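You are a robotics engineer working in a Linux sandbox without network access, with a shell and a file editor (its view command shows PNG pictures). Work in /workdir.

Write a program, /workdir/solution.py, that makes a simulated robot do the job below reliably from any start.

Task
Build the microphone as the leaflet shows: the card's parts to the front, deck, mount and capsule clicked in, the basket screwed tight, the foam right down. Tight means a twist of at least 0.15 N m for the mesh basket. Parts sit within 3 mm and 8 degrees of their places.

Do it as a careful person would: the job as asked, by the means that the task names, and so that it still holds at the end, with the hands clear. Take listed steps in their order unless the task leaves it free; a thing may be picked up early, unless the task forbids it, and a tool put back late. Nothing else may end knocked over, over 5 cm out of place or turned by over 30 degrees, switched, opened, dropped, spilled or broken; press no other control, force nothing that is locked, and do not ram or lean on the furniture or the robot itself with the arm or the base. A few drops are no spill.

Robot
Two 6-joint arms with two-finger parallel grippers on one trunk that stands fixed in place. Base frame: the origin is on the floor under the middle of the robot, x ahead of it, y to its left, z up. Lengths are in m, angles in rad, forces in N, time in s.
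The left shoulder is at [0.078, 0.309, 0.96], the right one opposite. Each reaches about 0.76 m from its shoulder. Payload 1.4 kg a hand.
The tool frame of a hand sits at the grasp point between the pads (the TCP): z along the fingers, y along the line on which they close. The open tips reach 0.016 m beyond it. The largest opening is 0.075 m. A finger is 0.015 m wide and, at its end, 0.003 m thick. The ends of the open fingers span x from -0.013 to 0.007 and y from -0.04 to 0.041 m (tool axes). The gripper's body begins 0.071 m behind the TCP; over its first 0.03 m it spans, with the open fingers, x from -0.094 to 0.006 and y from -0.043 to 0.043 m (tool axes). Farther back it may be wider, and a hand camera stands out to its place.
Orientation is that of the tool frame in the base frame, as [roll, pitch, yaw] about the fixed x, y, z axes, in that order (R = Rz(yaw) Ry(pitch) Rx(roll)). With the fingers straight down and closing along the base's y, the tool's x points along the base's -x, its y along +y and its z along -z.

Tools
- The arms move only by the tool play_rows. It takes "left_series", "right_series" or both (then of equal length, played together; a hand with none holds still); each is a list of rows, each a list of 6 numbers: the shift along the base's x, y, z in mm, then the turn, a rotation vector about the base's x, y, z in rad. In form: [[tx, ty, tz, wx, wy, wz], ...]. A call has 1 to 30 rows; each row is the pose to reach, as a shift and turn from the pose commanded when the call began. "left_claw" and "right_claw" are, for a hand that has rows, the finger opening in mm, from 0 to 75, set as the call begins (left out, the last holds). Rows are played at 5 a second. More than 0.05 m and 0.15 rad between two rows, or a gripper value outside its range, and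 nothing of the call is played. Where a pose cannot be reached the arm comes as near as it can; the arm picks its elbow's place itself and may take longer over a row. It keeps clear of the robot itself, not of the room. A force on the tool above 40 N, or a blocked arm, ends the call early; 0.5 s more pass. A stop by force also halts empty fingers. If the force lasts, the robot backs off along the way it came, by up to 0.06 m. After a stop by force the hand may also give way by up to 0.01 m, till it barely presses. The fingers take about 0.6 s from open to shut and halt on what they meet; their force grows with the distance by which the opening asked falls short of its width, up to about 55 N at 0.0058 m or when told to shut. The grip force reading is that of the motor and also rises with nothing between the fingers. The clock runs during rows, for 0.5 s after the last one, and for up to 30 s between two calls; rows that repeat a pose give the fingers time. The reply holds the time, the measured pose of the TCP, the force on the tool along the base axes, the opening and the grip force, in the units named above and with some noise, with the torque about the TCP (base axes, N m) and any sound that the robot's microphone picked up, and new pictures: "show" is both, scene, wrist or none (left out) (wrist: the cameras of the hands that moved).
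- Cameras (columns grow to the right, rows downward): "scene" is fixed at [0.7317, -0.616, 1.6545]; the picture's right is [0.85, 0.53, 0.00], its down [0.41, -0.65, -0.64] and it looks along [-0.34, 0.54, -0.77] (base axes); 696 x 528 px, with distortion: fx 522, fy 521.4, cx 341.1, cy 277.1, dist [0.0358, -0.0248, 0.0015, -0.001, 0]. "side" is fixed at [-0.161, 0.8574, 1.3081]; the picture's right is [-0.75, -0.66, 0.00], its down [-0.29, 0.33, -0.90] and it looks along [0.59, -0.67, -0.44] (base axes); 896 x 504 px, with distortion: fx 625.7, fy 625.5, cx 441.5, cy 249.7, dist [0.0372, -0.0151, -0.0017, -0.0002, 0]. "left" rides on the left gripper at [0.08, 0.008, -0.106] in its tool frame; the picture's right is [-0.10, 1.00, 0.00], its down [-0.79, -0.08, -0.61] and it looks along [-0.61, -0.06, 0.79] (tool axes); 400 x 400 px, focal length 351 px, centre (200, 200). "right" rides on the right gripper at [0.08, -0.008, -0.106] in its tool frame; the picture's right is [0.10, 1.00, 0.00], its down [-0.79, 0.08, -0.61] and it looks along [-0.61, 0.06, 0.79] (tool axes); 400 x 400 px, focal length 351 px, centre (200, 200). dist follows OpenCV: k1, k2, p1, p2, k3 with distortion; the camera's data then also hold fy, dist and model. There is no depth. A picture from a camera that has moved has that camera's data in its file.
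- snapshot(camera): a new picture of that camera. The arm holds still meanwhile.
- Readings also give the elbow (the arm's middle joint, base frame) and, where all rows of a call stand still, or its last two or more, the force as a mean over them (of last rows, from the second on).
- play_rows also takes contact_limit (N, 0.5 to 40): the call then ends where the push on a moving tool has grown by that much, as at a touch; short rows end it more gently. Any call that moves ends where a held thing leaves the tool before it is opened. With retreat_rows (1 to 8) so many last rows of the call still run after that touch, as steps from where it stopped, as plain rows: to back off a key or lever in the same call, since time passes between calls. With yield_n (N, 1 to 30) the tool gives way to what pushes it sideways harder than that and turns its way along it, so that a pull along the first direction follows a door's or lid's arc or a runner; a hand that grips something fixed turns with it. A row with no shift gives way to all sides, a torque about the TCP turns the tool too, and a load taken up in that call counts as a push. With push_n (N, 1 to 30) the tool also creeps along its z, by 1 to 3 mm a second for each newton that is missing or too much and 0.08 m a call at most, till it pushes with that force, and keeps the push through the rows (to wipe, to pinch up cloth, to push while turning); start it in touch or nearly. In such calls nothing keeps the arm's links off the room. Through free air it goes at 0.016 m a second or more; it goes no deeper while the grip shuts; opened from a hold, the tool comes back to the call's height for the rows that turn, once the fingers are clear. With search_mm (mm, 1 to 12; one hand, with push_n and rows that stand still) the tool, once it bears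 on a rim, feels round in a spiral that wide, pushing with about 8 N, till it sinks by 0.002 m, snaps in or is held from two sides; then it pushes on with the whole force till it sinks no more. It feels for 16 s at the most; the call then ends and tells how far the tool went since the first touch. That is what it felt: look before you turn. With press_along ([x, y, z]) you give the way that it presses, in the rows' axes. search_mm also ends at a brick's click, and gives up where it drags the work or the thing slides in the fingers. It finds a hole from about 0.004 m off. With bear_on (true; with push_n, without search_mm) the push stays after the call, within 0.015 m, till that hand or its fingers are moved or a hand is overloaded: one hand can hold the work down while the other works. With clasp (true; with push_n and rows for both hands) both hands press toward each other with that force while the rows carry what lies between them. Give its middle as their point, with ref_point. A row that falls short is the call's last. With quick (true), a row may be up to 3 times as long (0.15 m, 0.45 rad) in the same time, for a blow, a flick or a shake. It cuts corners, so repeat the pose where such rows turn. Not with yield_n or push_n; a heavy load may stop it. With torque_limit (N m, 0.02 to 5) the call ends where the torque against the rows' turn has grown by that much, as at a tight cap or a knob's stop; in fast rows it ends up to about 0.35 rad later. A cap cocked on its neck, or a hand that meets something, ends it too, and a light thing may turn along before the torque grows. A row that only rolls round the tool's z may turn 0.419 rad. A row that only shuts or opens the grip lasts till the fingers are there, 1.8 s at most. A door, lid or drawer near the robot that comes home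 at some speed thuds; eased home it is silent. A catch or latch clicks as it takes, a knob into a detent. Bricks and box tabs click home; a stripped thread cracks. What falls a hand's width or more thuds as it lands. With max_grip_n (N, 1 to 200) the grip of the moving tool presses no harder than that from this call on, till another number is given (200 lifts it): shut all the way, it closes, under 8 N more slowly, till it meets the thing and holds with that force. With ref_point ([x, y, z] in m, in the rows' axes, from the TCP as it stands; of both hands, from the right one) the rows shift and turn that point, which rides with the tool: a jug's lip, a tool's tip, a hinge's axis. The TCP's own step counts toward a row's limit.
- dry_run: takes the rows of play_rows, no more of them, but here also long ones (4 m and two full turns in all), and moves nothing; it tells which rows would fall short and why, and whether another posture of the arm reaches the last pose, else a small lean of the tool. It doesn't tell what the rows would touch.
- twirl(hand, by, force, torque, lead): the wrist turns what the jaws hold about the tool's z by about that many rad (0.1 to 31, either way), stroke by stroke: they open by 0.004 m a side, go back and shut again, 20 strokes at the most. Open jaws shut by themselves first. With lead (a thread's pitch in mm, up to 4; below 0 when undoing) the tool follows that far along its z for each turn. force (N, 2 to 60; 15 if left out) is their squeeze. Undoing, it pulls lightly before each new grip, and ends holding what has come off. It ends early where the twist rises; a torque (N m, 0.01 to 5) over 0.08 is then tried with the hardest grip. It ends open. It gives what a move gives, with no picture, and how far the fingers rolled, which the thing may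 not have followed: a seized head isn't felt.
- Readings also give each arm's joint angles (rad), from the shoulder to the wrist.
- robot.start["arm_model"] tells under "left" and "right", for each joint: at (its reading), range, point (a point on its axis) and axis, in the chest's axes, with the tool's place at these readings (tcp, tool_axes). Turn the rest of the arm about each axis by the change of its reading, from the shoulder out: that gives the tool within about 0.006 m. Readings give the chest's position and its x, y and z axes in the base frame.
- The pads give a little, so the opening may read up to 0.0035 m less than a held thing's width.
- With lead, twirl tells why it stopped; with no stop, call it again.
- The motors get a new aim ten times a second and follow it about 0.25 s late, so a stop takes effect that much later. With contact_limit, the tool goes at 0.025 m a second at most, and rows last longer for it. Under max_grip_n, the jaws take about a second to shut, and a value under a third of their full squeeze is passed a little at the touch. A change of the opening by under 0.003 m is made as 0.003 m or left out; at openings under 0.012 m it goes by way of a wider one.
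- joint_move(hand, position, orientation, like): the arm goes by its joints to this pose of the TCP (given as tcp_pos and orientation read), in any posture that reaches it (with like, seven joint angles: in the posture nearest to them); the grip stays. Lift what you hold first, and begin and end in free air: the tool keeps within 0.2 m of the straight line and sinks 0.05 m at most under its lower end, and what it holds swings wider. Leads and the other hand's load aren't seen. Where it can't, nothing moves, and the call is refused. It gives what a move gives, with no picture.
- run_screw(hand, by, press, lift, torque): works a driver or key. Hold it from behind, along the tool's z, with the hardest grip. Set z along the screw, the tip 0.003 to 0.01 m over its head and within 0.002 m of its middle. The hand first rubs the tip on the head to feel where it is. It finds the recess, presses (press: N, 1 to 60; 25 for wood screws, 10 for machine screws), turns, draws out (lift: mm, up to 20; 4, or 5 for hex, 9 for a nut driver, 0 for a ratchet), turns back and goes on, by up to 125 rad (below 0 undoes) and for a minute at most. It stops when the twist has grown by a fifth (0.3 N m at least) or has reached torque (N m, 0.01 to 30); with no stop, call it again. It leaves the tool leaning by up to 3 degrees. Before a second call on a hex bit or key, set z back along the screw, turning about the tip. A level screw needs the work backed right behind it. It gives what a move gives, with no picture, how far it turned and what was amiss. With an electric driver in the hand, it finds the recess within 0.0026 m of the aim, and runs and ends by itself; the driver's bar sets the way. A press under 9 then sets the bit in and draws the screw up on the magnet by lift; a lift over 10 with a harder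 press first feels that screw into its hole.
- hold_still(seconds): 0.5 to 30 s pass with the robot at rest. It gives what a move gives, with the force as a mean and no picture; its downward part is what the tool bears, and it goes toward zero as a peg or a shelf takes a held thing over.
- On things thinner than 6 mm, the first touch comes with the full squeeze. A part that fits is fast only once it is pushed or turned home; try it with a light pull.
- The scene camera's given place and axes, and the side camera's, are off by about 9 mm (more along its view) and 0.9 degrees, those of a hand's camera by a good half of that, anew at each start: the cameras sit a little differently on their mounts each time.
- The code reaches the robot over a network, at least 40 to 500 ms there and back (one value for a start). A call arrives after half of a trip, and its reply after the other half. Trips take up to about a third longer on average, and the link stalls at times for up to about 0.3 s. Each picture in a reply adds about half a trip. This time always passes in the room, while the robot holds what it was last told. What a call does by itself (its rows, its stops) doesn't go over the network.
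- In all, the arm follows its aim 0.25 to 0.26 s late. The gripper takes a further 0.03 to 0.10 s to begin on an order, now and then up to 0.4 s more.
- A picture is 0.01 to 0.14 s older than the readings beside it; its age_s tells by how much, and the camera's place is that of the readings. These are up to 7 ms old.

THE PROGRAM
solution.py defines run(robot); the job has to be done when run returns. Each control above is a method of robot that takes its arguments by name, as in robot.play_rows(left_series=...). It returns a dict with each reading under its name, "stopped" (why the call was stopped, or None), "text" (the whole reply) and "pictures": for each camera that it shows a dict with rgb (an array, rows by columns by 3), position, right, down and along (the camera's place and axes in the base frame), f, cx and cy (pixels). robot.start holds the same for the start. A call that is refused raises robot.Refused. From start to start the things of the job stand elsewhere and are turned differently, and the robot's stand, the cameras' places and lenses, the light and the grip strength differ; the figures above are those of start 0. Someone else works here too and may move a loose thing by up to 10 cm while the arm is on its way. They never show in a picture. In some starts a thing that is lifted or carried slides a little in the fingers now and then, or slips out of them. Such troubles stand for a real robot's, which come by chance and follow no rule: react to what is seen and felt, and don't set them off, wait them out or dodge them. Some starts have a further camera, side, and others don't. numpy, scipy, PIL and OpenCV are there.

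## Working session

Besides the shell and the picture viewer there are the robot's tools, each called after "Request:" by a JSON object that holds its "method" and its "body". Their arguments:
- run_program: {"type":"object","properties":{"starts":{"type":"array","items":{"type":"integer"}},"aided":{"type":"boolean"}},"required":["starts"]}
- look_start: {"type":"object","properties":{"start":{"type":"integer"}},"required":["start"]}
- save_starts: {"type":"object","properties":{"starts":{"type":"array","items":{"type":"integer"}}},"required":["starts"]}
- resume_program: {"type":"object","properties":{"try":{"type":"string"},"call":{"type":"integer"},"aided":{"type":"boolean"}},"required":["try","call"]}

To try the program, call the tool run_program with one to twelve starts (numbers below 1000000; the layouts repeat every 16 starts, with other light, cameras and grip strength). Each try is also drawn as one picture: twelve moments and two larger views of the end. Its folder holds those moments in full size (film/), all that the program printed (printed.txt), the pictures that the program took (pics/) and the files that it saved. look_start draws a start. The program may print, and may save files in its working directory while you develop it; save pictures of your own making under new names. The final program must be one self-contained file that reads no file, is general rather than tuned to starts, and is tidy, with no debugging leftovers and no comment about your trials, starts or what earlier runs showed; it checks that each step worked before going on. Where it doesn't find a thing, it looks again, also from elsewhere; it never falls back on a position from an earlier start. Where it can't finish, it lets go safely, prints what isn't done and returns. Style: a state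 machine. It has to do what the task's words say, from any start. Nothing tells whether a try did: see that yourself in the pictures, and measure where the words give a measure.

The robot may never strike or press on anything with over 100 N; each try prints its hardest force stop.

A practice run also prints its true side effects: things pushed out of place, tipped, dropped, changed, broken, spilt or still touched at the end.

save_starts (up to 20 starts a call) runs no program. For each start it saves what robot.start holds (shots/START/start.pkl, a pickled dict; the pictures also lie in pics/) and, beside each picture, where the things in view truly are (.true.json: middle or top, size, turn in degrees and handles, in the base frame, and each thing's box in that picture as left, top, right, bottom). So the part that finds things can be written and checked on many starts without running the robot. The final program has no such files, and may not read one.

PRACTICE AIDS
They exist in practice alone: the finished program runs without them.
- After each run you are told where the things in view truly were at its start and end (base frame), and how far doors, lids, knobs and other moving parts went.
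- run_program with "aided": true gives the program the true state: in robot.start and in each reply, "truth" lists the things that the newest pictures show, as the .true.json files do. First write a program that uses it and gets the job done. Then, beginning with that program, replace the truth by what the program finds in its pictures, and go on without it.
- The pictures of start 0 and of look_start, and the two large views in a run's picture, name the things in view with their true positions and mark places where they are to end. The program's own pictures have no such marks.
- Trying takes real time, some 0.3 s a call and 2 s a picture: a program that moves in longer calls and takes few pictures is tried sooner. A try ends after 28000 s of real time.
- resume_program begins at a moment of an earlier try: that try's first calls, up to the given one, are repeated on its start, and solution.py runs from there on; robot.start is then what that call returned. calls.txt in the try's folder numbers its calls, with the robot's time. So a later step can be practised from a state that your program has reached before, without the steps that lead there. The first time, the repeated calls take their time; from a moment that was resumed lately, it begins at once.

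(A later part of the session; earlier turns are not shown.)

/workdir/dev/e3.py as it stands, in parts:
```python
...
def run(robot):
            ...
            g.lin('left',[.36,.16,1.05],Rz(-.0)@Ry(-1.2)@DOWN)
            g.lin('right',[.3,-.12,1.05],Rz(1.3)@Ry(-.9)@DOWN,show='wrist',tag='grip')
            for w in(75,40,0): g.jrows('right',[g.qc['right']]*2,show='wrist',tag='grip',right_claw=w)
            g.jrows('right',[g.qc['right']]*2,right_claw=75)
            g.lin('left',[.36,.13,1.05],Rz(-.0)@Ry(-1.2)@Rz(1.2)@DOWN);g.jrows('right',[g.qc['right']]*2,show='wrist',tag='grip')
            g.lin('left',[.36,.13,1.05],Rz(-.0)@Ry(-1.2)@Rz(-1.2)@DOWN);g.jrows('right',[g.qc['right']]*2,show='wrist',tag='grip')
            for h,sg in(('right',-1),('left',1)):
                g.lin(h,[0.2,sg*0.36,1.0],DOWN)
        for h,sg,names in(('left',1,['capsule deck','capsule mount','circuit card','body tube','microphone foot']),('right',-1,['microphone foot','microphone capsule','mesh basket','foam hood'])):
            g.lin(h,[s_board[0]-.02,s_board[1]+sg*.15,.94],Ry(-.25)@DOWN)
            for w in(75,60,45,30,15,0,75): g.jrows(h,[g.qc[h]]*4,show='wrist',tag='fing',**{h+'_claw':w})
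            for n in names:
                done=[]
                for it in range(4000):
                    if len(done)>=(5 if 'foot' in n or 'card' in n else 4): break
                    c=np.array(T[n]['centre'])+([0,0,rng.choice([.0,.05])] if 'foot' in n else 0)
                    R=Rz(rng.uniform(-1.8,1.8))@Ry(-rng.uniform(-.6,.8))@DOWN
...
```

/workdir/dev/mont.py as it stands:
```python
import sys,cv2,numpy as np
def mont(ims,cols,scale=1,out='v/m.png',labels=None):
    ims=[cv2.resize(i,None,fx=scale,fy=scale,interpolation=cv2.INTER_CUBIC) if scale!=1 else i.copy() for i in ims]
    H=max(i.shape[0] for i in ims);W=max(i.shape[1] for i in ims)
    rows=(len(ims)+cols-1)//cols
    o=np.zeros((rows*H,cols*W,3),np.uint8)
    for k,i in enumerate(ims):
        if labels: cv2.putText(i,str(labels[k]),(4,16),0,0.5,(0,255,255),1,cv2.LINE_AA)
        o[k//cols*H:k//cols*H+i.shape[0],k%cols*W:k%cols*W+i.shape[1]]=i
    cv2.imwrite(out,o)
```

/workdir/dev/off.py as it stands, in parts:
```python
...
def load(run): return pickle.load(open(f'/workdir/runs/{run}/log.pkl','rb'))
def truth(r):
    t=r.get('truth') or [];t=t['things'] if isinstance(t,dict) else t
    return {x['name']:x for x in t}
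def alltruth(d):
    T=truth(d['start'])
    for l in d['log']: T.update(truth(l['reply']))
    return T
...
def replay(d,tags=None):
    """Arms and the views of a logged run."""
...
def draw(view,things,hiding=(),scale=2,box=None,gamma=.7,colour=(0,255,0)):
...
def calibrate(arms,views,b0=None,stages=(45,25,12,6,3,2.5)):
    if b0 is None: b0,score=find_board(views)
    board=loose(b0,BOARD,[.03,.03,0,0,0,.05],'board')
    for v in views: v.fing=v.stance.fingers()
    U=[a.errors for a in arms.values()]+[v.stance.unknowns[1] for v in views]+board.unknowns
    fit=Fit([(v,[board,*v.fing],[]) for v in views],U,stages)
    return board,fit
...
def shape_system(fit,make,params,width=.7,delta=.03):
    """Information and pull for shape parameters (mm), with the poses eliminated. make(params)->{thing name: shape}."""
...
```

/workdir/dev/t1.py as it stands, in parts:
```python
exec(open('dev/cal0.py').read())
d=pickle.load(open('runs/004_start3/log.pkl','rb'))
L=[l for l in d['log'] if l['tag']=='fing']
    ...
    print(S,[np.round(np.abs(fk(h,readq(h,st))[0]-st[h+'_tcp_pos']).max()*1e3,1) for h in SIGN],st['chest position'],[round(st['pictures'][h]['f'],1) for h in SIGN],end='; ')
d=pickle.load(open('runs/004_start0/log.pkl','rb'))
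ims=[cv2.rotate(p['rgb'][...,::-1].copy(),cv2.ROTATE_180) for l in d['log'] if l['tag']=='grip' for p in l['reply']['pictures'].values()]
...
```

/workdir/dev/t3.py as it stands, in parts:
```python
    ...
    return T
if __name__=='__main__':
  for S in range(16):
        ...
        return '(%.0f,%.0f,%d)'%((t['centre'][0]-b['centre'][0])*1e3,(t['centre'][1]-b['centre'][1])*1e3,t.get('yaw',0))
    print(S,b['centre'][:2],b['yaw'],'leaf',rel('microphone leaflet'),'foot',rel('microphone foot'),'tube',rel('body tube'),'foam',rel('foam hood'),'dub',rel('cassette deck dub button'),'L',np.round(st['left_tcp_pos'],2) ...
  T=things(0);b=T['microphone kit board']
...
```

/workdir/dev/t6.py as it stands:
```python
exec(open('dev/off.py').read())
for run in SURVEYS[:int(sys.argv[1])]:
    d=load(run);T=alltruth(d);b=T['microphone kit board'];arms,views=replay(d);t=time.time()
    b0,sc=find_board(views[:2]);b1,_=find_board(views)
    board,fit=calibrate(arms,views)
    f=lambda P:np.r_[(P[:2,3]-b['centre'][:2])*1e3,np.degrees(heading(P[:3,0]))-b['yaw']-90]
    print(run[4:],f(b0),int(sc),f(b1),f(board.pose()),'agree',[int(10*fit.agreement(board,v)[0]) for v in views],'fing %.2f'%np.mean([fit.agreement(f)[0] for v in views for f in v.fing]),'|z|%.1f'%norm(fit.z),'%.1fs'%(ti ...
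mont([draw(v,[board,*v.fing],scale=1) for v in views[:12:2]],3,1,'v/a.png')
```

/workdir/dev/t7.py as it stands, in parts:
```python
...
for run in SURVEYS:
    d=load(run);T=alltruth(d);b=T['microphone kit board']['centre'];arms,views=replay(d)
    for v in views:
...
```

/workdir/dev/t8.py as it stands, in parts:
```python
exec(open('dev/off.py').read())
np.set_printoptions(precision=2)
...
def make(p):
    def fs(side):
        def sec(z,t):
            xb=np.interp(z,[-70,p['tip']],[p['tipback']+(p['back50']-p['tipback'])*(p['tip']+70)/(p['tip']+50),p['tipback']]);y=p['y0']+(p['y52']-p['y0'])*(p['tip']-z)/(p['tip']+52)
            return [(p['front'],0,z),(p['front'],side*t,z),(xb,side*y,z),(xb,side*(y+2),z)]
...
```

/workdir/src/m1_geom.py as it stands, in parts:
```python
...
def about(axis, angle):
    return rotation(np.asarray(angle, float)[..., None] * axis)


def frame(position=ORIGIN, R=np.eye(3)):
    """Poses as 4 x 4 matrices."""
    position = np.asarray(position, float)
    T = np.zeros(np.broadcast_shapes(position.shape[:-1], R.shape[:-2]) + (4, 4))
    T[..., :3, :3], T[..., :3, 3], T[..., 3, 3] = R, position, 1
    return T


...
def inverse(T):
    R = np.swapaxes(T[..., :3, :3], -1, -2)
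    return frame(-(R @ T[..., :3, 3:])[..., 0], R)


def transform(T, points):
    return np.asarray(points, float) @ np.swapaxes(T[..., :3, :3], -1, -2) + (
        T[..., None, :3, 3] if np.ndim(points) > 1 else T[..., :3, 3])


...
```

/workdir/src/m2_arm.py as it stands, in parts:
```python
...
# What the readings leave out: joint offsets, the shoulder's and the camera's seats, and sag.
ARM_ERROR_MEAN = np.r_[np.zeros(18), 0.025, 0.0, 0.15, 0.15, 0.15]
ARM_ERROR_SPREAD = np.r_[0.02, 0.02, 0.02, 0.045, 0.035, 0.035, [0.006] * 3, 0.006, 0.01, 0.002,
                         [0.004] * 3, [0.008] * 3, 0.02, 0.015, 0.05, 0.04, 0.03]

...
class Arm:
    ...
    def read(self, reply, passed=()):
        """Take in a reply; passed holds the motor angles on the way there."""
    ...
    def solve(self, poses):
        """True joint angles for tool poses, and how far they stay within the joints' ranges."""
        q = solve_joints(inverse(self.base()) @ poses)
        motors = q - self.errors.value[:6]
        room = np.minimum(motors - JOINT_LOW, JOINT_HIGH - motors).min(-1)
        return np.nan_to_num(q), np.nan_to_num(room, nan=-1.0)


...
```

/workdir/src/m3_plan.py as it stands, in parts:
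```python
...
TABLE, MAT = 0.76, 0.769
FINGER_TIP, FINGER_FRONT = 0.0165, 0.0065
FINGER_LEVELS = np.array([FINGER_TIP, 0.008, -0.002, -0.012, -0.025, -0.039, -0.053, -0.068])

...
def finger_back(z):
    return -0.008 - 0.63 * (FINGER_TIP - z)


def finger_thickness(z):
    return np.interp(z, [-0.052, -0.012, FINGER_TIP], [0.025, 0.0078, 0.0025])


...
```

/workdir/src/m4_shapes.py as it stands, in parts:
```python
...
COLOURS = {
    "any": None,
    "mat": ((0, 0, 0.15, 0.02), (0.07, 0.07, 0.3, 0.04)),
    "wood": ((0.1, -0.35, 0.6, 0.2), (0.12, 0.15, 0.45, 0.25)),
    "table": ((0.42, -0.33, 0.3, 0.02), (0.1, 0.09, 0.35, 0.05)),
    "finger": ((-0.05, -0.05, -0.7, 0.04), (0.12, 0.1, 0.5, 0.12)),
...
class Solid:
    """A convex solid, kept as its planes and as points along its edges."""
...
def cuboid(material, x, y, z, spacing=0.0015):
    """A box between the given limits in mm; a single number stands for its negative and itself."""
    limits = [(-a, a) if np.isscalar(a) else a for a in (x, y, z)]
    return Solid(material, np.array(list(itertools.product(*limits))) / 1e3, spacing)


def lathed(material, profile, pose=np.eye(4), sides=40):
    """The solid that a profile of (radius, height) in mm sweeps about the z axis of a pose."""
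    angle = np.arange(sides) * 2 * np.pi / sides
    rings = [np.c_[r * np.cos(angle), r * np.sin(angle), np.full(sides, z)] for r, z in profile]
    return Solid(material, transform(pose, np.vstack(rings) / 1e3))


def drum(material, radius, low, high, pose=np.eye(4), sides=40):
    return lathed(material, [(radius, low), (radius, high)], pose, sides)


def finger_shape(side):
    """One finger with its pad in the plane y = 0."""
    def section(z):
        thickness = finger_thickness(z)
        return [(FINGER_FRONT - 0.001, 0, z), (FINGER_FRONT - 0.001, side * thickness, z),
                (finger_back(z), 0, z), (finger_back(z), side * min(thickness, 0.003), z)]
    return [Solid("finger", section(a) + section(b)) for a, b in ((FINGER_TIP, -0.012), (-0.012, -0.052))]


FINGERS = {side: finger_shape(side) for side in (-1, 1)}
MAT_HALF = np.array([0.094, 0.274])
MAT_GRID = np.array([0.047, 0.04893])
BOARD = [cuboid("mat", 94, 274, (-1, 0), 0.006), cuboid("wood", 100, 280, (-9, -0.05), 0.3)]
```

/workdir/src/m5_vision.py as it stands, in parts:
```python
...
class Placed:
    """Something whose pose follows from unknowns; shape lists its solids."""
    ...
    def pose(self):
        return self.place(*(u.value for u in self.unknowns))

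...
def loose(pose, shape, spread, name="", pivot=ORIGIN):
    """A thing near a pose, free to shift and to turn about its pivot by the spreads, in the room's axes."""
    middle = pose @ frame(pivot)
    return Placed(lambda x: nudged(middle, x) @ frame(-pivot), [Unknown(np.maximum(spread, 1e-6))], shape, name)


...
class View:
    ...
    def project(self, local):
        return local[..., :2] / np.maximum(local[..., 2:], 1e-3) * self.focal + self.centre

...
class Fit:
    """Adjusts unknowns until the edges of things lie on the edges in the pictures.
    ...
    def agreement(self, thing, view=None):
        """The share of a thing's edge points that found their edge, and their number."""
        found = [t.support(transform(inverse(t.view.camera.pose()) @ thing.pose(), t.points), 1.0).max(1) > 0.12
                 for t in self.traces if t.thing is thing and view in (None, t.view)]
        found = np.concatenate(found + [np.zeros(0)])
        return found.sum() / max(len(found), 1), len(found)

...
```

```bash
cd /workdir && sed -i "s/^P=dict(front=5.5.*/P=dict(front=6.8,tip=15.5,tipback=-6,back50=-53,t0=2.5,zk=-10.4,tk=7.1,t52=24.4,hx=93.6,hy=273.9)/; s/y=p\['y0'\]+(p\['y52'\]-p\['y0'\])\*(p\['tip'\]-z)\/(p\['tip'\]+52)/y=0/" dev/t8.py && python3 dev/t8.py | sed -n '3,8p'
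cat > dev/t9.py <<'E'
exec(open('dev/off.py').read())
d=load('004_start3');arms,views=replay(d)
views=[v for v in views if v.tag!='fing']
b=alltruth(d)['microphone kit board'];board,fit=calibrate(arms,views,frame((*b['centre'][:2],MAT),about(Z,np.radians(b['yaw']+90))))
print([int(10*fit.agreement(board,v)[0]) for v in views],board.pose()[:3,3]*1e3)
fix=board.pose()@inverse(frame((*b['centre'][:2],MAT),about(Z,np.radians(b['yaw']+90))))
ims=[]
for name,half in(('capsule deck',55),('circuit card',55),('microphone capsule',55)):
    for v in [v for v in views if v.tag==name][:4]:
        c=v.project(transform(inverse(v.camera.pose())@fix,v.truth[name]['centre']));ims.append(draw(v,[],scale=3,box=(c,half)))
mont(ims,4,1,'v/a.png')
E
python3 dev/t9.py
```

```text
{'front': 6.72, 'tip': 16.16, 'tipback': -6.63, 'back50': -52.61, 't0': 2.53, 'zk': -9.7, 'tk': 7.01, 't52': 24.54, 'hx': 93.6, 'hy': 273.87} [0.16 0.13 0.16 0.23 0.03 0.15 0.03 0.06 0.05 0.07]
left mean [  1.8  -0.8   1.5  15.3  -5.2  -1.4   1.2   0.1   0.4   0.7  -6.9   0.   -2.3  -1.3   1.7   0.3  -1.1   3.1  23.9  -2.1 123.  144.8 149.3] 
  std [15.3  7.5  7.6 40.1 28.  30.4  4.9  2.2  1.9  3.2  8.6  0.2  4.1  2.2  5.1  5.7  7.1  4.2 10.3  2.1 29.1  9.4  1.2]
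right mean [  3.5  -5.2   1.9  -8.6   8.1  -6.2  -1.3  -0.2   0.8   1.5 -10.1   0.    0.7  -1.9  -0.8   0.7   0.4  -0.2  33.4  -2.2 123.4 161.9 150. ] 
  std [15.9  4.6  8.9 44.8 17.7 42.1  5.2  1.8  2.3  3.3  3.9  0.2  3.1  2.9  7.9  8.4  5.8  4.5  8.4  3.7 33.  10.8  0.6]
wobble [0.3 0.3 0.2 1.  0.9 0.8]
[6, 7, 7, 9, 5, 5, 7, 7, 5, 5, 4, 7, 6, 5, 6, 4, 4, 6, 6, 6, 5, 5, 5, 6, 6, 6, 7, 4, 7, 6, 6, 4, 4, 7, 6, 7, 6, 3, 5] [397.8 -39.9 769. ]
```

View /workdir/v/a.png

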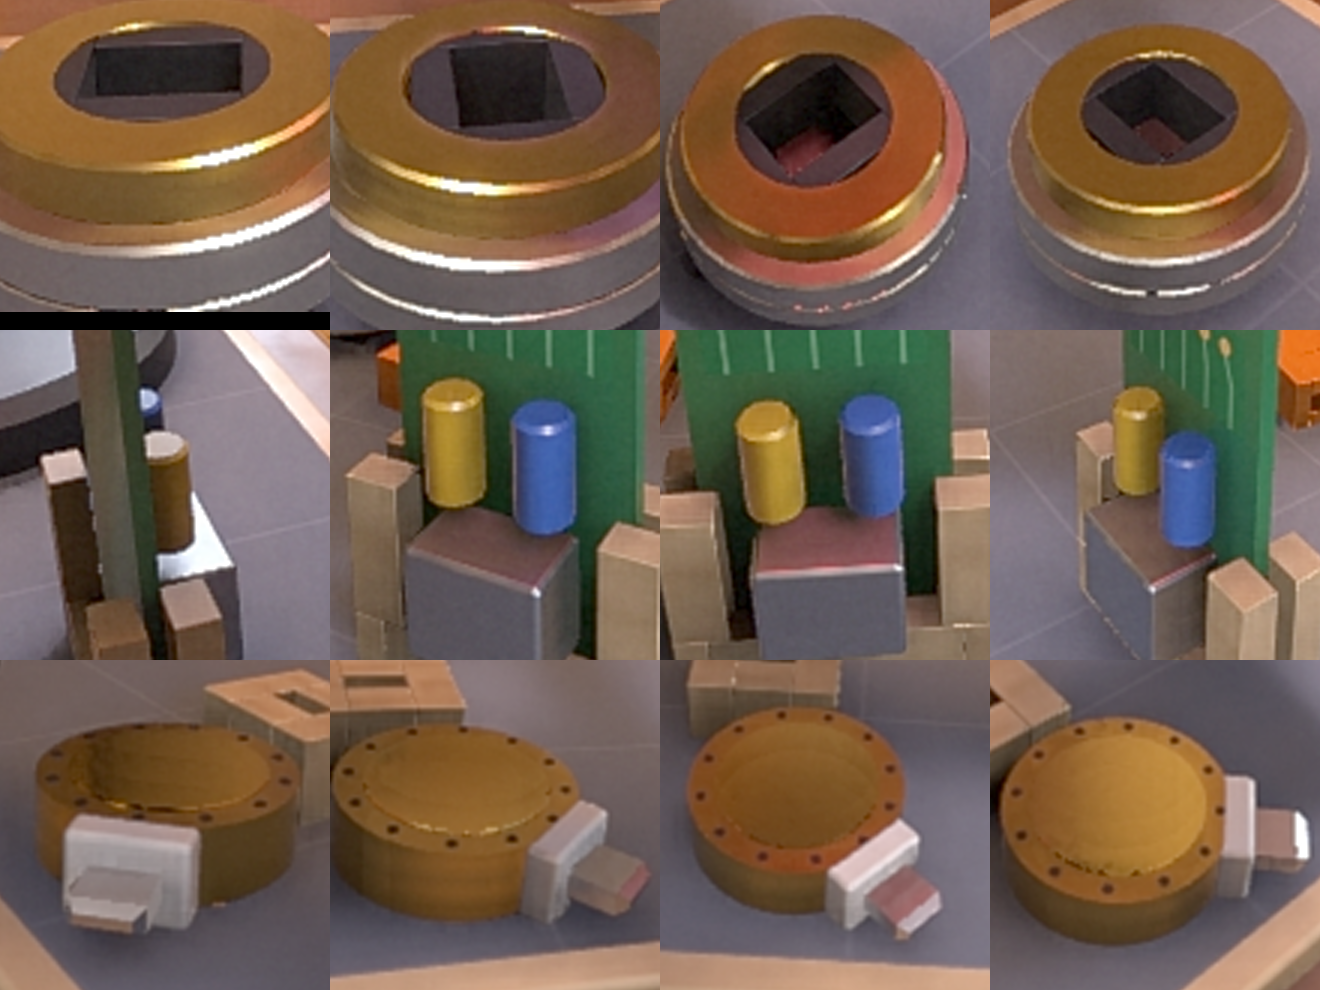

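```bash
cd /workdir && python3 - <<'E'
s=open('src/m3_plan.py').read()
s=s.replace("FINGER_TIP, FINGER_FRONT = 0.0165, 0.0065","FINGER_TIP, FINGER_FRONT = 0.0162, 0.0068")
s=s.replace("return -0.008 - 0.63 * (FINGER_TIP - z)","return -0.0067 - 0.695 * (FINGER_TIP - z)")
s=s.replace("np.interp(z, [-0.052, -0.012, FINGER_TIP], [0.025, 0.0078, 0.0025])","np.interp(z, [-0.064, -0.0097, FINGER_TIP], [0.0295, 0.007, 0.0025])")
s=s.replace("FINGER_LEVELS = np.array([FINGER_TIP, 0.008, -0.002, -0.012, -0.025, -0.039, -0.053, -0.068])","FINGER_LEVELS = np.array([FINGER_TIP, 0.008, -0.001, -0.01, -0.023, -0.037, -0.052, -0.066])")
open('src/m3_plan.py','w').write(s)
s=open('src/m4_shapes.py').read()
old=s[s.index("    def section(z):"):s.index("FINGERS =")]
new='''    def section(z):
        return [(FINGER_FRONT, 0, z), (FINGER_FRONT, side * finger_thickness(z), z),
                (finger_back(z), 0, z), (finger_back(z), side * 0.002, z)]
    return [Solid("finger", section(a) + section(b)) for a, b in ((FINGER_TIP, -0.0097), (-0.0097, -0.064))]


'''
s=s.replace(old,new).replace('cuboid("mat", 94, 274,','cuboid("mat", 93.6, 273.9,')
open('src/m4_shapes.py','w').write(s)
s=open('src/m2_arm.py').read()
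s=s.replace("ARM_ERROR_MEAN = np.r_[np.zeros(18), 0.025, 0.0, 0.15, 0.15, 0.15]","ARM_ERROR_MEAN = np.r_[np.zeros(10), -0.008, np.zeros(7), 0.028, 0.0, 0.125, 0.15, 0.15]")
s=s.replace("[0.004] * 3, [0.008] * 3, 0.02,","[0.005] * 3, [0.008] * 3, 0.02,")
open('src/m2_arm.py','w').write(s)
E
cat > dev/t10.py <<'E'
exec(open('dev/off.py').read())
import json
P=dict(f_r=56,f_h=10,f_cr=23,f_c0=44,f_c1=52,f_sr=21,f_s1=58,f_stem=8,f_cb=32,r_x0=14,r_x1=18,r_y=3,r_z=128,l_x=20,l_y0=-48,l_y1=-28,
 c_x=16,c_t=.9,c_h=66,can_x=9,can_y=-13,can_z0=4,can_z1=19,cap_x=6,cap_y=-4.5,cap_r=3.3,cap_z0=23,cap_z1=37,
 t_r=23,t_in=21.5,t_h=80,
 d_sr=21,d_z0=8,d_r=23,d_z1=15,d_br=19.5,d_h=22,d_ir=11,d_x=8.5,d_y=6,
 m_x=8,m_y=5.5,m_h=29,m_sx=4.5,m_sy=2,m_c=2,
 k_r=16,k_t=4.5,k_z=27,k_bx=7,k_by=4.5,k_b0=7,k_b1=12,k_tx=4,k_ty=1.7,
 b_r=23,b_z=12,b_mr=23,b_z2=62,b_tr=17,b_h=70,b_in=20,
 o_r=29,o_z=48,o_r2=25,o_z2=58,o_tr=15,o_h=64,
 a_x=-50,a_y=130,a_px0=12,a_px1=19,a_py0=1.5,a_py1=7,a_h=24,a_bh=8,h_x=-45,h_y=-130,h_a=10,h_b=7,h_h=11)
if os.path.exists('dev/dims.json'): P.update(json.load(open('dev/dims.json')))
class N:
    def __init__(s,d): s.__dict__=d
def make(p):
    p=N(p);S={}
    S['microphone foot']=[drum('black',p.f_r,0,p.f_h,sides=64),drum('steel',p.f_stem,p.f_h,p.f_cb),lathed('steel',[(p.f_stem,p.f_cb),(p.f_cr,p.f_c0),(p.f_cr,p.f_c1)]),drum('steel',p.f_sr,p.f_c1,p.f_s1),
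       cuboid('brass',(p.r_x0,p.r_x1),p.r_y,(p.f_s1,p.r_z)),cuboid('brass',(-p.r_x1,-p.r_x0),p.r_y,(p.f_s1,p.r_z)),cuboid('red',p.l_x,(p.l_y0,p.l_y1),(p.f_h-1,p.f_h+.1))]
    S['circuit card']=[cuboid('green',p.c_x,p.c_t,(0,p.c_h)),cuboid('steel',p.can_x,(p.can_y,-p.c_t),(p.can_z0,p.can_z1))]+[drum(m,p.cap_r,p.cap_z0,p.cap_z1,frame((s*p.cap_x/1e3,p.cap_y/1e3,0)),16) for m,s in(('yellow',-1),('blue',1))]
    S['body tube']=[drum('blue',p.t_r,0,p.t_h),drum('any',p.t_in,-.05,1),drum('any',p.t_in,p.t_h-1,p.t_h+.05)]
    S['capsule deck']=[drum('steel',p.d_sr,0,p.d_z0),drum('steel',p.d_r,p.d_z0,p.d_z1),drum('brass',p.d_br,p.d_z1,p.d_h),drum('black',p.d_ir,p.d_h-1,p.d_h+.03),cuboid('any',p.d_x,p.d_y,(p.d_h-1,p.d_h+.06))]
    S['capsule mount']=[Solid('orange',np.array([(a*(p.m_x-c),b*(p.m_y-c),z) for a in(-1,1) for b in(-1,1) for c,z in((p.m_c*.6,0),(0,p.m_c),(0,p.m_h))])/1e3),cuboid('any',p.m_sx,p.m_sy,(p.m_h-1,p.m_h+.05))]
    S['microphone capsule']=[drum('brass',p.k_r,-p.k_t,p.k_t,frame((0,0,p.k_z/1e3),about(X,np.pi/2))),cuboid('white',p.k_bx,p.k_by,(p.k_b0,p.k_b1)),cuboid('steel',p.k_tx,p.k_ty,(0,p.k_b0))]
    S['mesh basket']=[drum('steel',p.b_r,0,p.b_z),lathed('mesh',[(p.b_mr,p.b_z),(p.b_mr,p.b_z2),(p.b_tr,p.b_h)]),drum('any',p.b_in,-.05,1)]
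    S['foam hood']=[lathed('red',[(p.o_r,0),(p.o_r,p.o_z),(p.o_r2,p.o_z2),(p.o_tr,p.o_h)])]
    S['fixtures']=[cuboid('wood',(p.a_x+a*p.a_py0,p.a_x+a*p.a_py1),(p.a_y+b*p.a_px0,p.a_y+b*p.a_px1),(p.a_bh,p.a_h)) for a in(-1,1) for b in(-1,1)]+[cuboid('wood',(p.a_x-p.a_py1,p.a_x+p.a_py1),(p.a_y-p.a_px1,p.a_y+p.a_px1),(0,p.a_bh)),cuboid('wood',(p.h_x-p.h_b,p.h_x+p.h_b),(p.h_y-p.h_a,p.h_y+p.h_a),(0,p.h_h))]
    return S
SH=make(P)
def true_pose(t,fix,flip=1):
    h=t['size'][2];R=about(Z,np.radians(t['yaw']))@about(X,flip*np.radians(t['tilt']))
    return fix@frame(t['centre'],R)@frame((0,.006*(t['name']=='circuit card'),-h/2))
def setup(run,tags=None):
    d=load(run);arms,views=replay(d,tags);views=[v for v in views if v.tag not in('fing','grip','find')];T=truth(d['start']);T={**alltruth(d),**T}
    b=T.get('microphone kit board',dict(centre=[.514,-.121],yaw=-88));B=frame((*b['centre'][:2],MAT),about(Z,np.radians(b['yaw']+90)))
    board,fit=calibrate(arms,views,B);fix=board.pose()@inverse(B);things=[]
    for n in SH:
        if n=='fixtures': things.append(Placed(board.place,board.unknowns,SH[n],n));continue
        t=T[n]
        if t['tilt']>3 and not(n in('microphone capsule','capsule mount') and run=='004_start3'): continue
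        if n=='capsule mount' and run=='004_start3': t=[v.truth[n] for v in views if v.tag==n and n in v.truth][-1]
        cands=[loose(true_pose(t,fix,f),SH[n],[.002,.002,.00005 if t['tilt']<3 else .001,0,0,.03],n) for f in((1,-1) if t['tilt']>3 else(1,))]
        if len(cands)>1:
            vs=[v for v in views if v.tag==n];sc=[Fit([(v,[c],v.fing) for v in vs],c.unknowns,(8,4)).agreement(c)[0] for c in cands];print(n,sc);cands=[cands[int(np.argmax(sc))]]
        things.append(cands[0])
    return views,board,things,fit.unknowns+[t.unknowns[0] for t in things]
if __name__=='__main__':
    D=[setup('004_start3'),setup('004_start0')]+[setup(r) for r in ('009_start2','009_start6','010_start27')]
    P0=dict(P);keys=list(P)
    for reach in eval(sys.argv[1]):
        SH=make(P);H=np.eye(len(P))*1.;g=0
        for views,board,things,U in D:
            for t in things: t.shape=SH[t.name]
            fit=Fit([(v,[board,*v.fing,*things],[]) for v in views],U,(reach,));h,gg=shape_system(fit,make,P,max(.7,reach*.35));H=H+h;g=g+gg
        x=np.linalg.solve(H,-g);P={k:round(float(v+np.clip(dx*1.3,-2,2)),2) for (k,v),dx in zip(P.items(),x)}
    sd=np.sqrt(np.diag(np.linalg.inv(H)));print(' '.join(f'{k}={v}'+('?' if s>.3 else '') for (k,v),s in zip(P.items(),sd)));json.dump(P,open('dev/dims.json','w'))
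    views,board,things,U=D[0];SH=make(P)
    for t in things: t.shape=SH[t.name]
    ims=[]
    for n,ks,half,dz in(('capsule deck',(1,3),66,.011),('circuit card',(1,3),100,.03),('microphone capsule',(1,3),66,.02),('capsule mount',(1,3),66,.015),('mesh basket',(1,3),100,.035),('foam hood',(1,3),100,.03)):
        t=[t for t in things if t.name==n][0]
        for k in ks:
            v=[v for v in views if v.tag==n][k];c=v.project(transform(inverse(v.camera.pose())@t.pose(),[0,0,dz]));ims.append(cv2.resize(draw(v,things,v.fing,scale=4,box=(c,half)),(340,340),interpolation=cv2.INTER_AREA))
    mont(ims,4,1,'v/a.png')
    vs=[v for v,_,_,_ in [(v,0,0,0) for v in D[1][0]] if v.tag=='microphone foot'];mont([draw(v,D[1][2],v.fing,scale=2,box=((200,150),150)) for v in vs[:2]],2,1,'v/b.png')
E
time python3 dev/t10.py "(8,8,6,5,4,3)"
```

```text
capsule mount [np.float64(0.967741935483871), np.float64(0.9096989966555183)]
microphone capsule [np.float64(0.9476047904191617), np.float64(0.24466338259441708)]
f_r=55.86 f_h=11.43 f_cr=22.07 f_c0=45.85 f_c1=50.95 f_sr=19.77 f_s1=53.17 f_stem=8.97 f_cb=31.56? r_x0=13.49 r_x1=18.34 r_y=4.39 r_z=127.49 l_x=19.63 l_y0=-47.47 l_y1=-26.32 c_x=15.87 c_t=1.22 c_h=65.57 can_x=9.04 can_y=-12.16 can_z0=6.02 can_z1=21.85 cap_x=6.05 cap_y=-4.71 cap_r=3.56 cap_z0=26.3 cap_z1=41.51 t_r=22.68 t_in=20.6 t_h=79.12 d_sr=21.19 d_z0=8.9? d_r=22.62 d_z1=15.17 d_br=19.55 d_h=21.49 d_ir=11.39 d_x=8.41 d_y=5.9 m_x=7.99 m_y=5.44 m_h=28.99 m_sx=4.27 m_sy=1.69 m_c=2.08? k_r=15.87 k_t=4.78 k_z=27.33 k_bx=6.83 k_by=4.7 k_b0=8.49 k_b1=12.62 k_tx=4.01 k_ty=0.86 b_r=22.68 b_z=13.9 b_mr=22.31 b_z2=59.83 b_tr=17.14 b_h=67.84 b_in=20.0? o_r=28.58 o_z=50.16? o_r2=26.1 o_z2=58.19 o_tr=17.37? o_h=62.9 a_x=-45.35 a_y=130.11 a_px0=13.46 a_px1=20.89 a_py0=0.96 a_py1=6.54 a_h=24.31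 a_bh=9.43 h_x=-44.86 h_y=-130.13 h_a=11.97 h_b=9.01 h_h=11.57
real	3m53.953s
user	4m57.862s
sys	0m2.273s
```

```bash
cd /workdir && wc -l src/*.py dev/*.py && ls runs | tr '\n' ' '
```

```text
  154 src/m1_geom.py
  163 src/m2_arm.py
  153 src/m3_plan.py
   91 src/m4_shapes.py
  318 src/m5_vision.py
   40 dev/base0.py
   94 dev/cal0.py
   32 dev/e1.py
   28 dev/e2.py
   49 dev/e3.py
   32 dev/e4.py
   56 dev/e5.py
   25 dev/fake.py
   48 dev/kin0.py
   20 dev/log.py
   10 dev/mont.py
   70 dev/off.py
    9 dev/show.py
   31 dev/t1.py
   64 dev/t10.py
    7 dev/t2.py
   17 dev/t3.py
   21 dev/t4.py
   12 dev/t5.py
    8 dev/t6.py
   10 dev/t7.py
   27 dev/t8.py
   11 dev/t9.py
 1600 total
002_start0 003_start0 003_start11 003_start3 004_start0 004_start3 005_start11 006_start11 008_start13 009_start0 009_start1 009_start2 009_start3 009_start4 009_start5 009_start6 009_start7 010_start24 010_start25 010_start26 010_start27 010_start28 010_start29 010_start30 010_start31 
```

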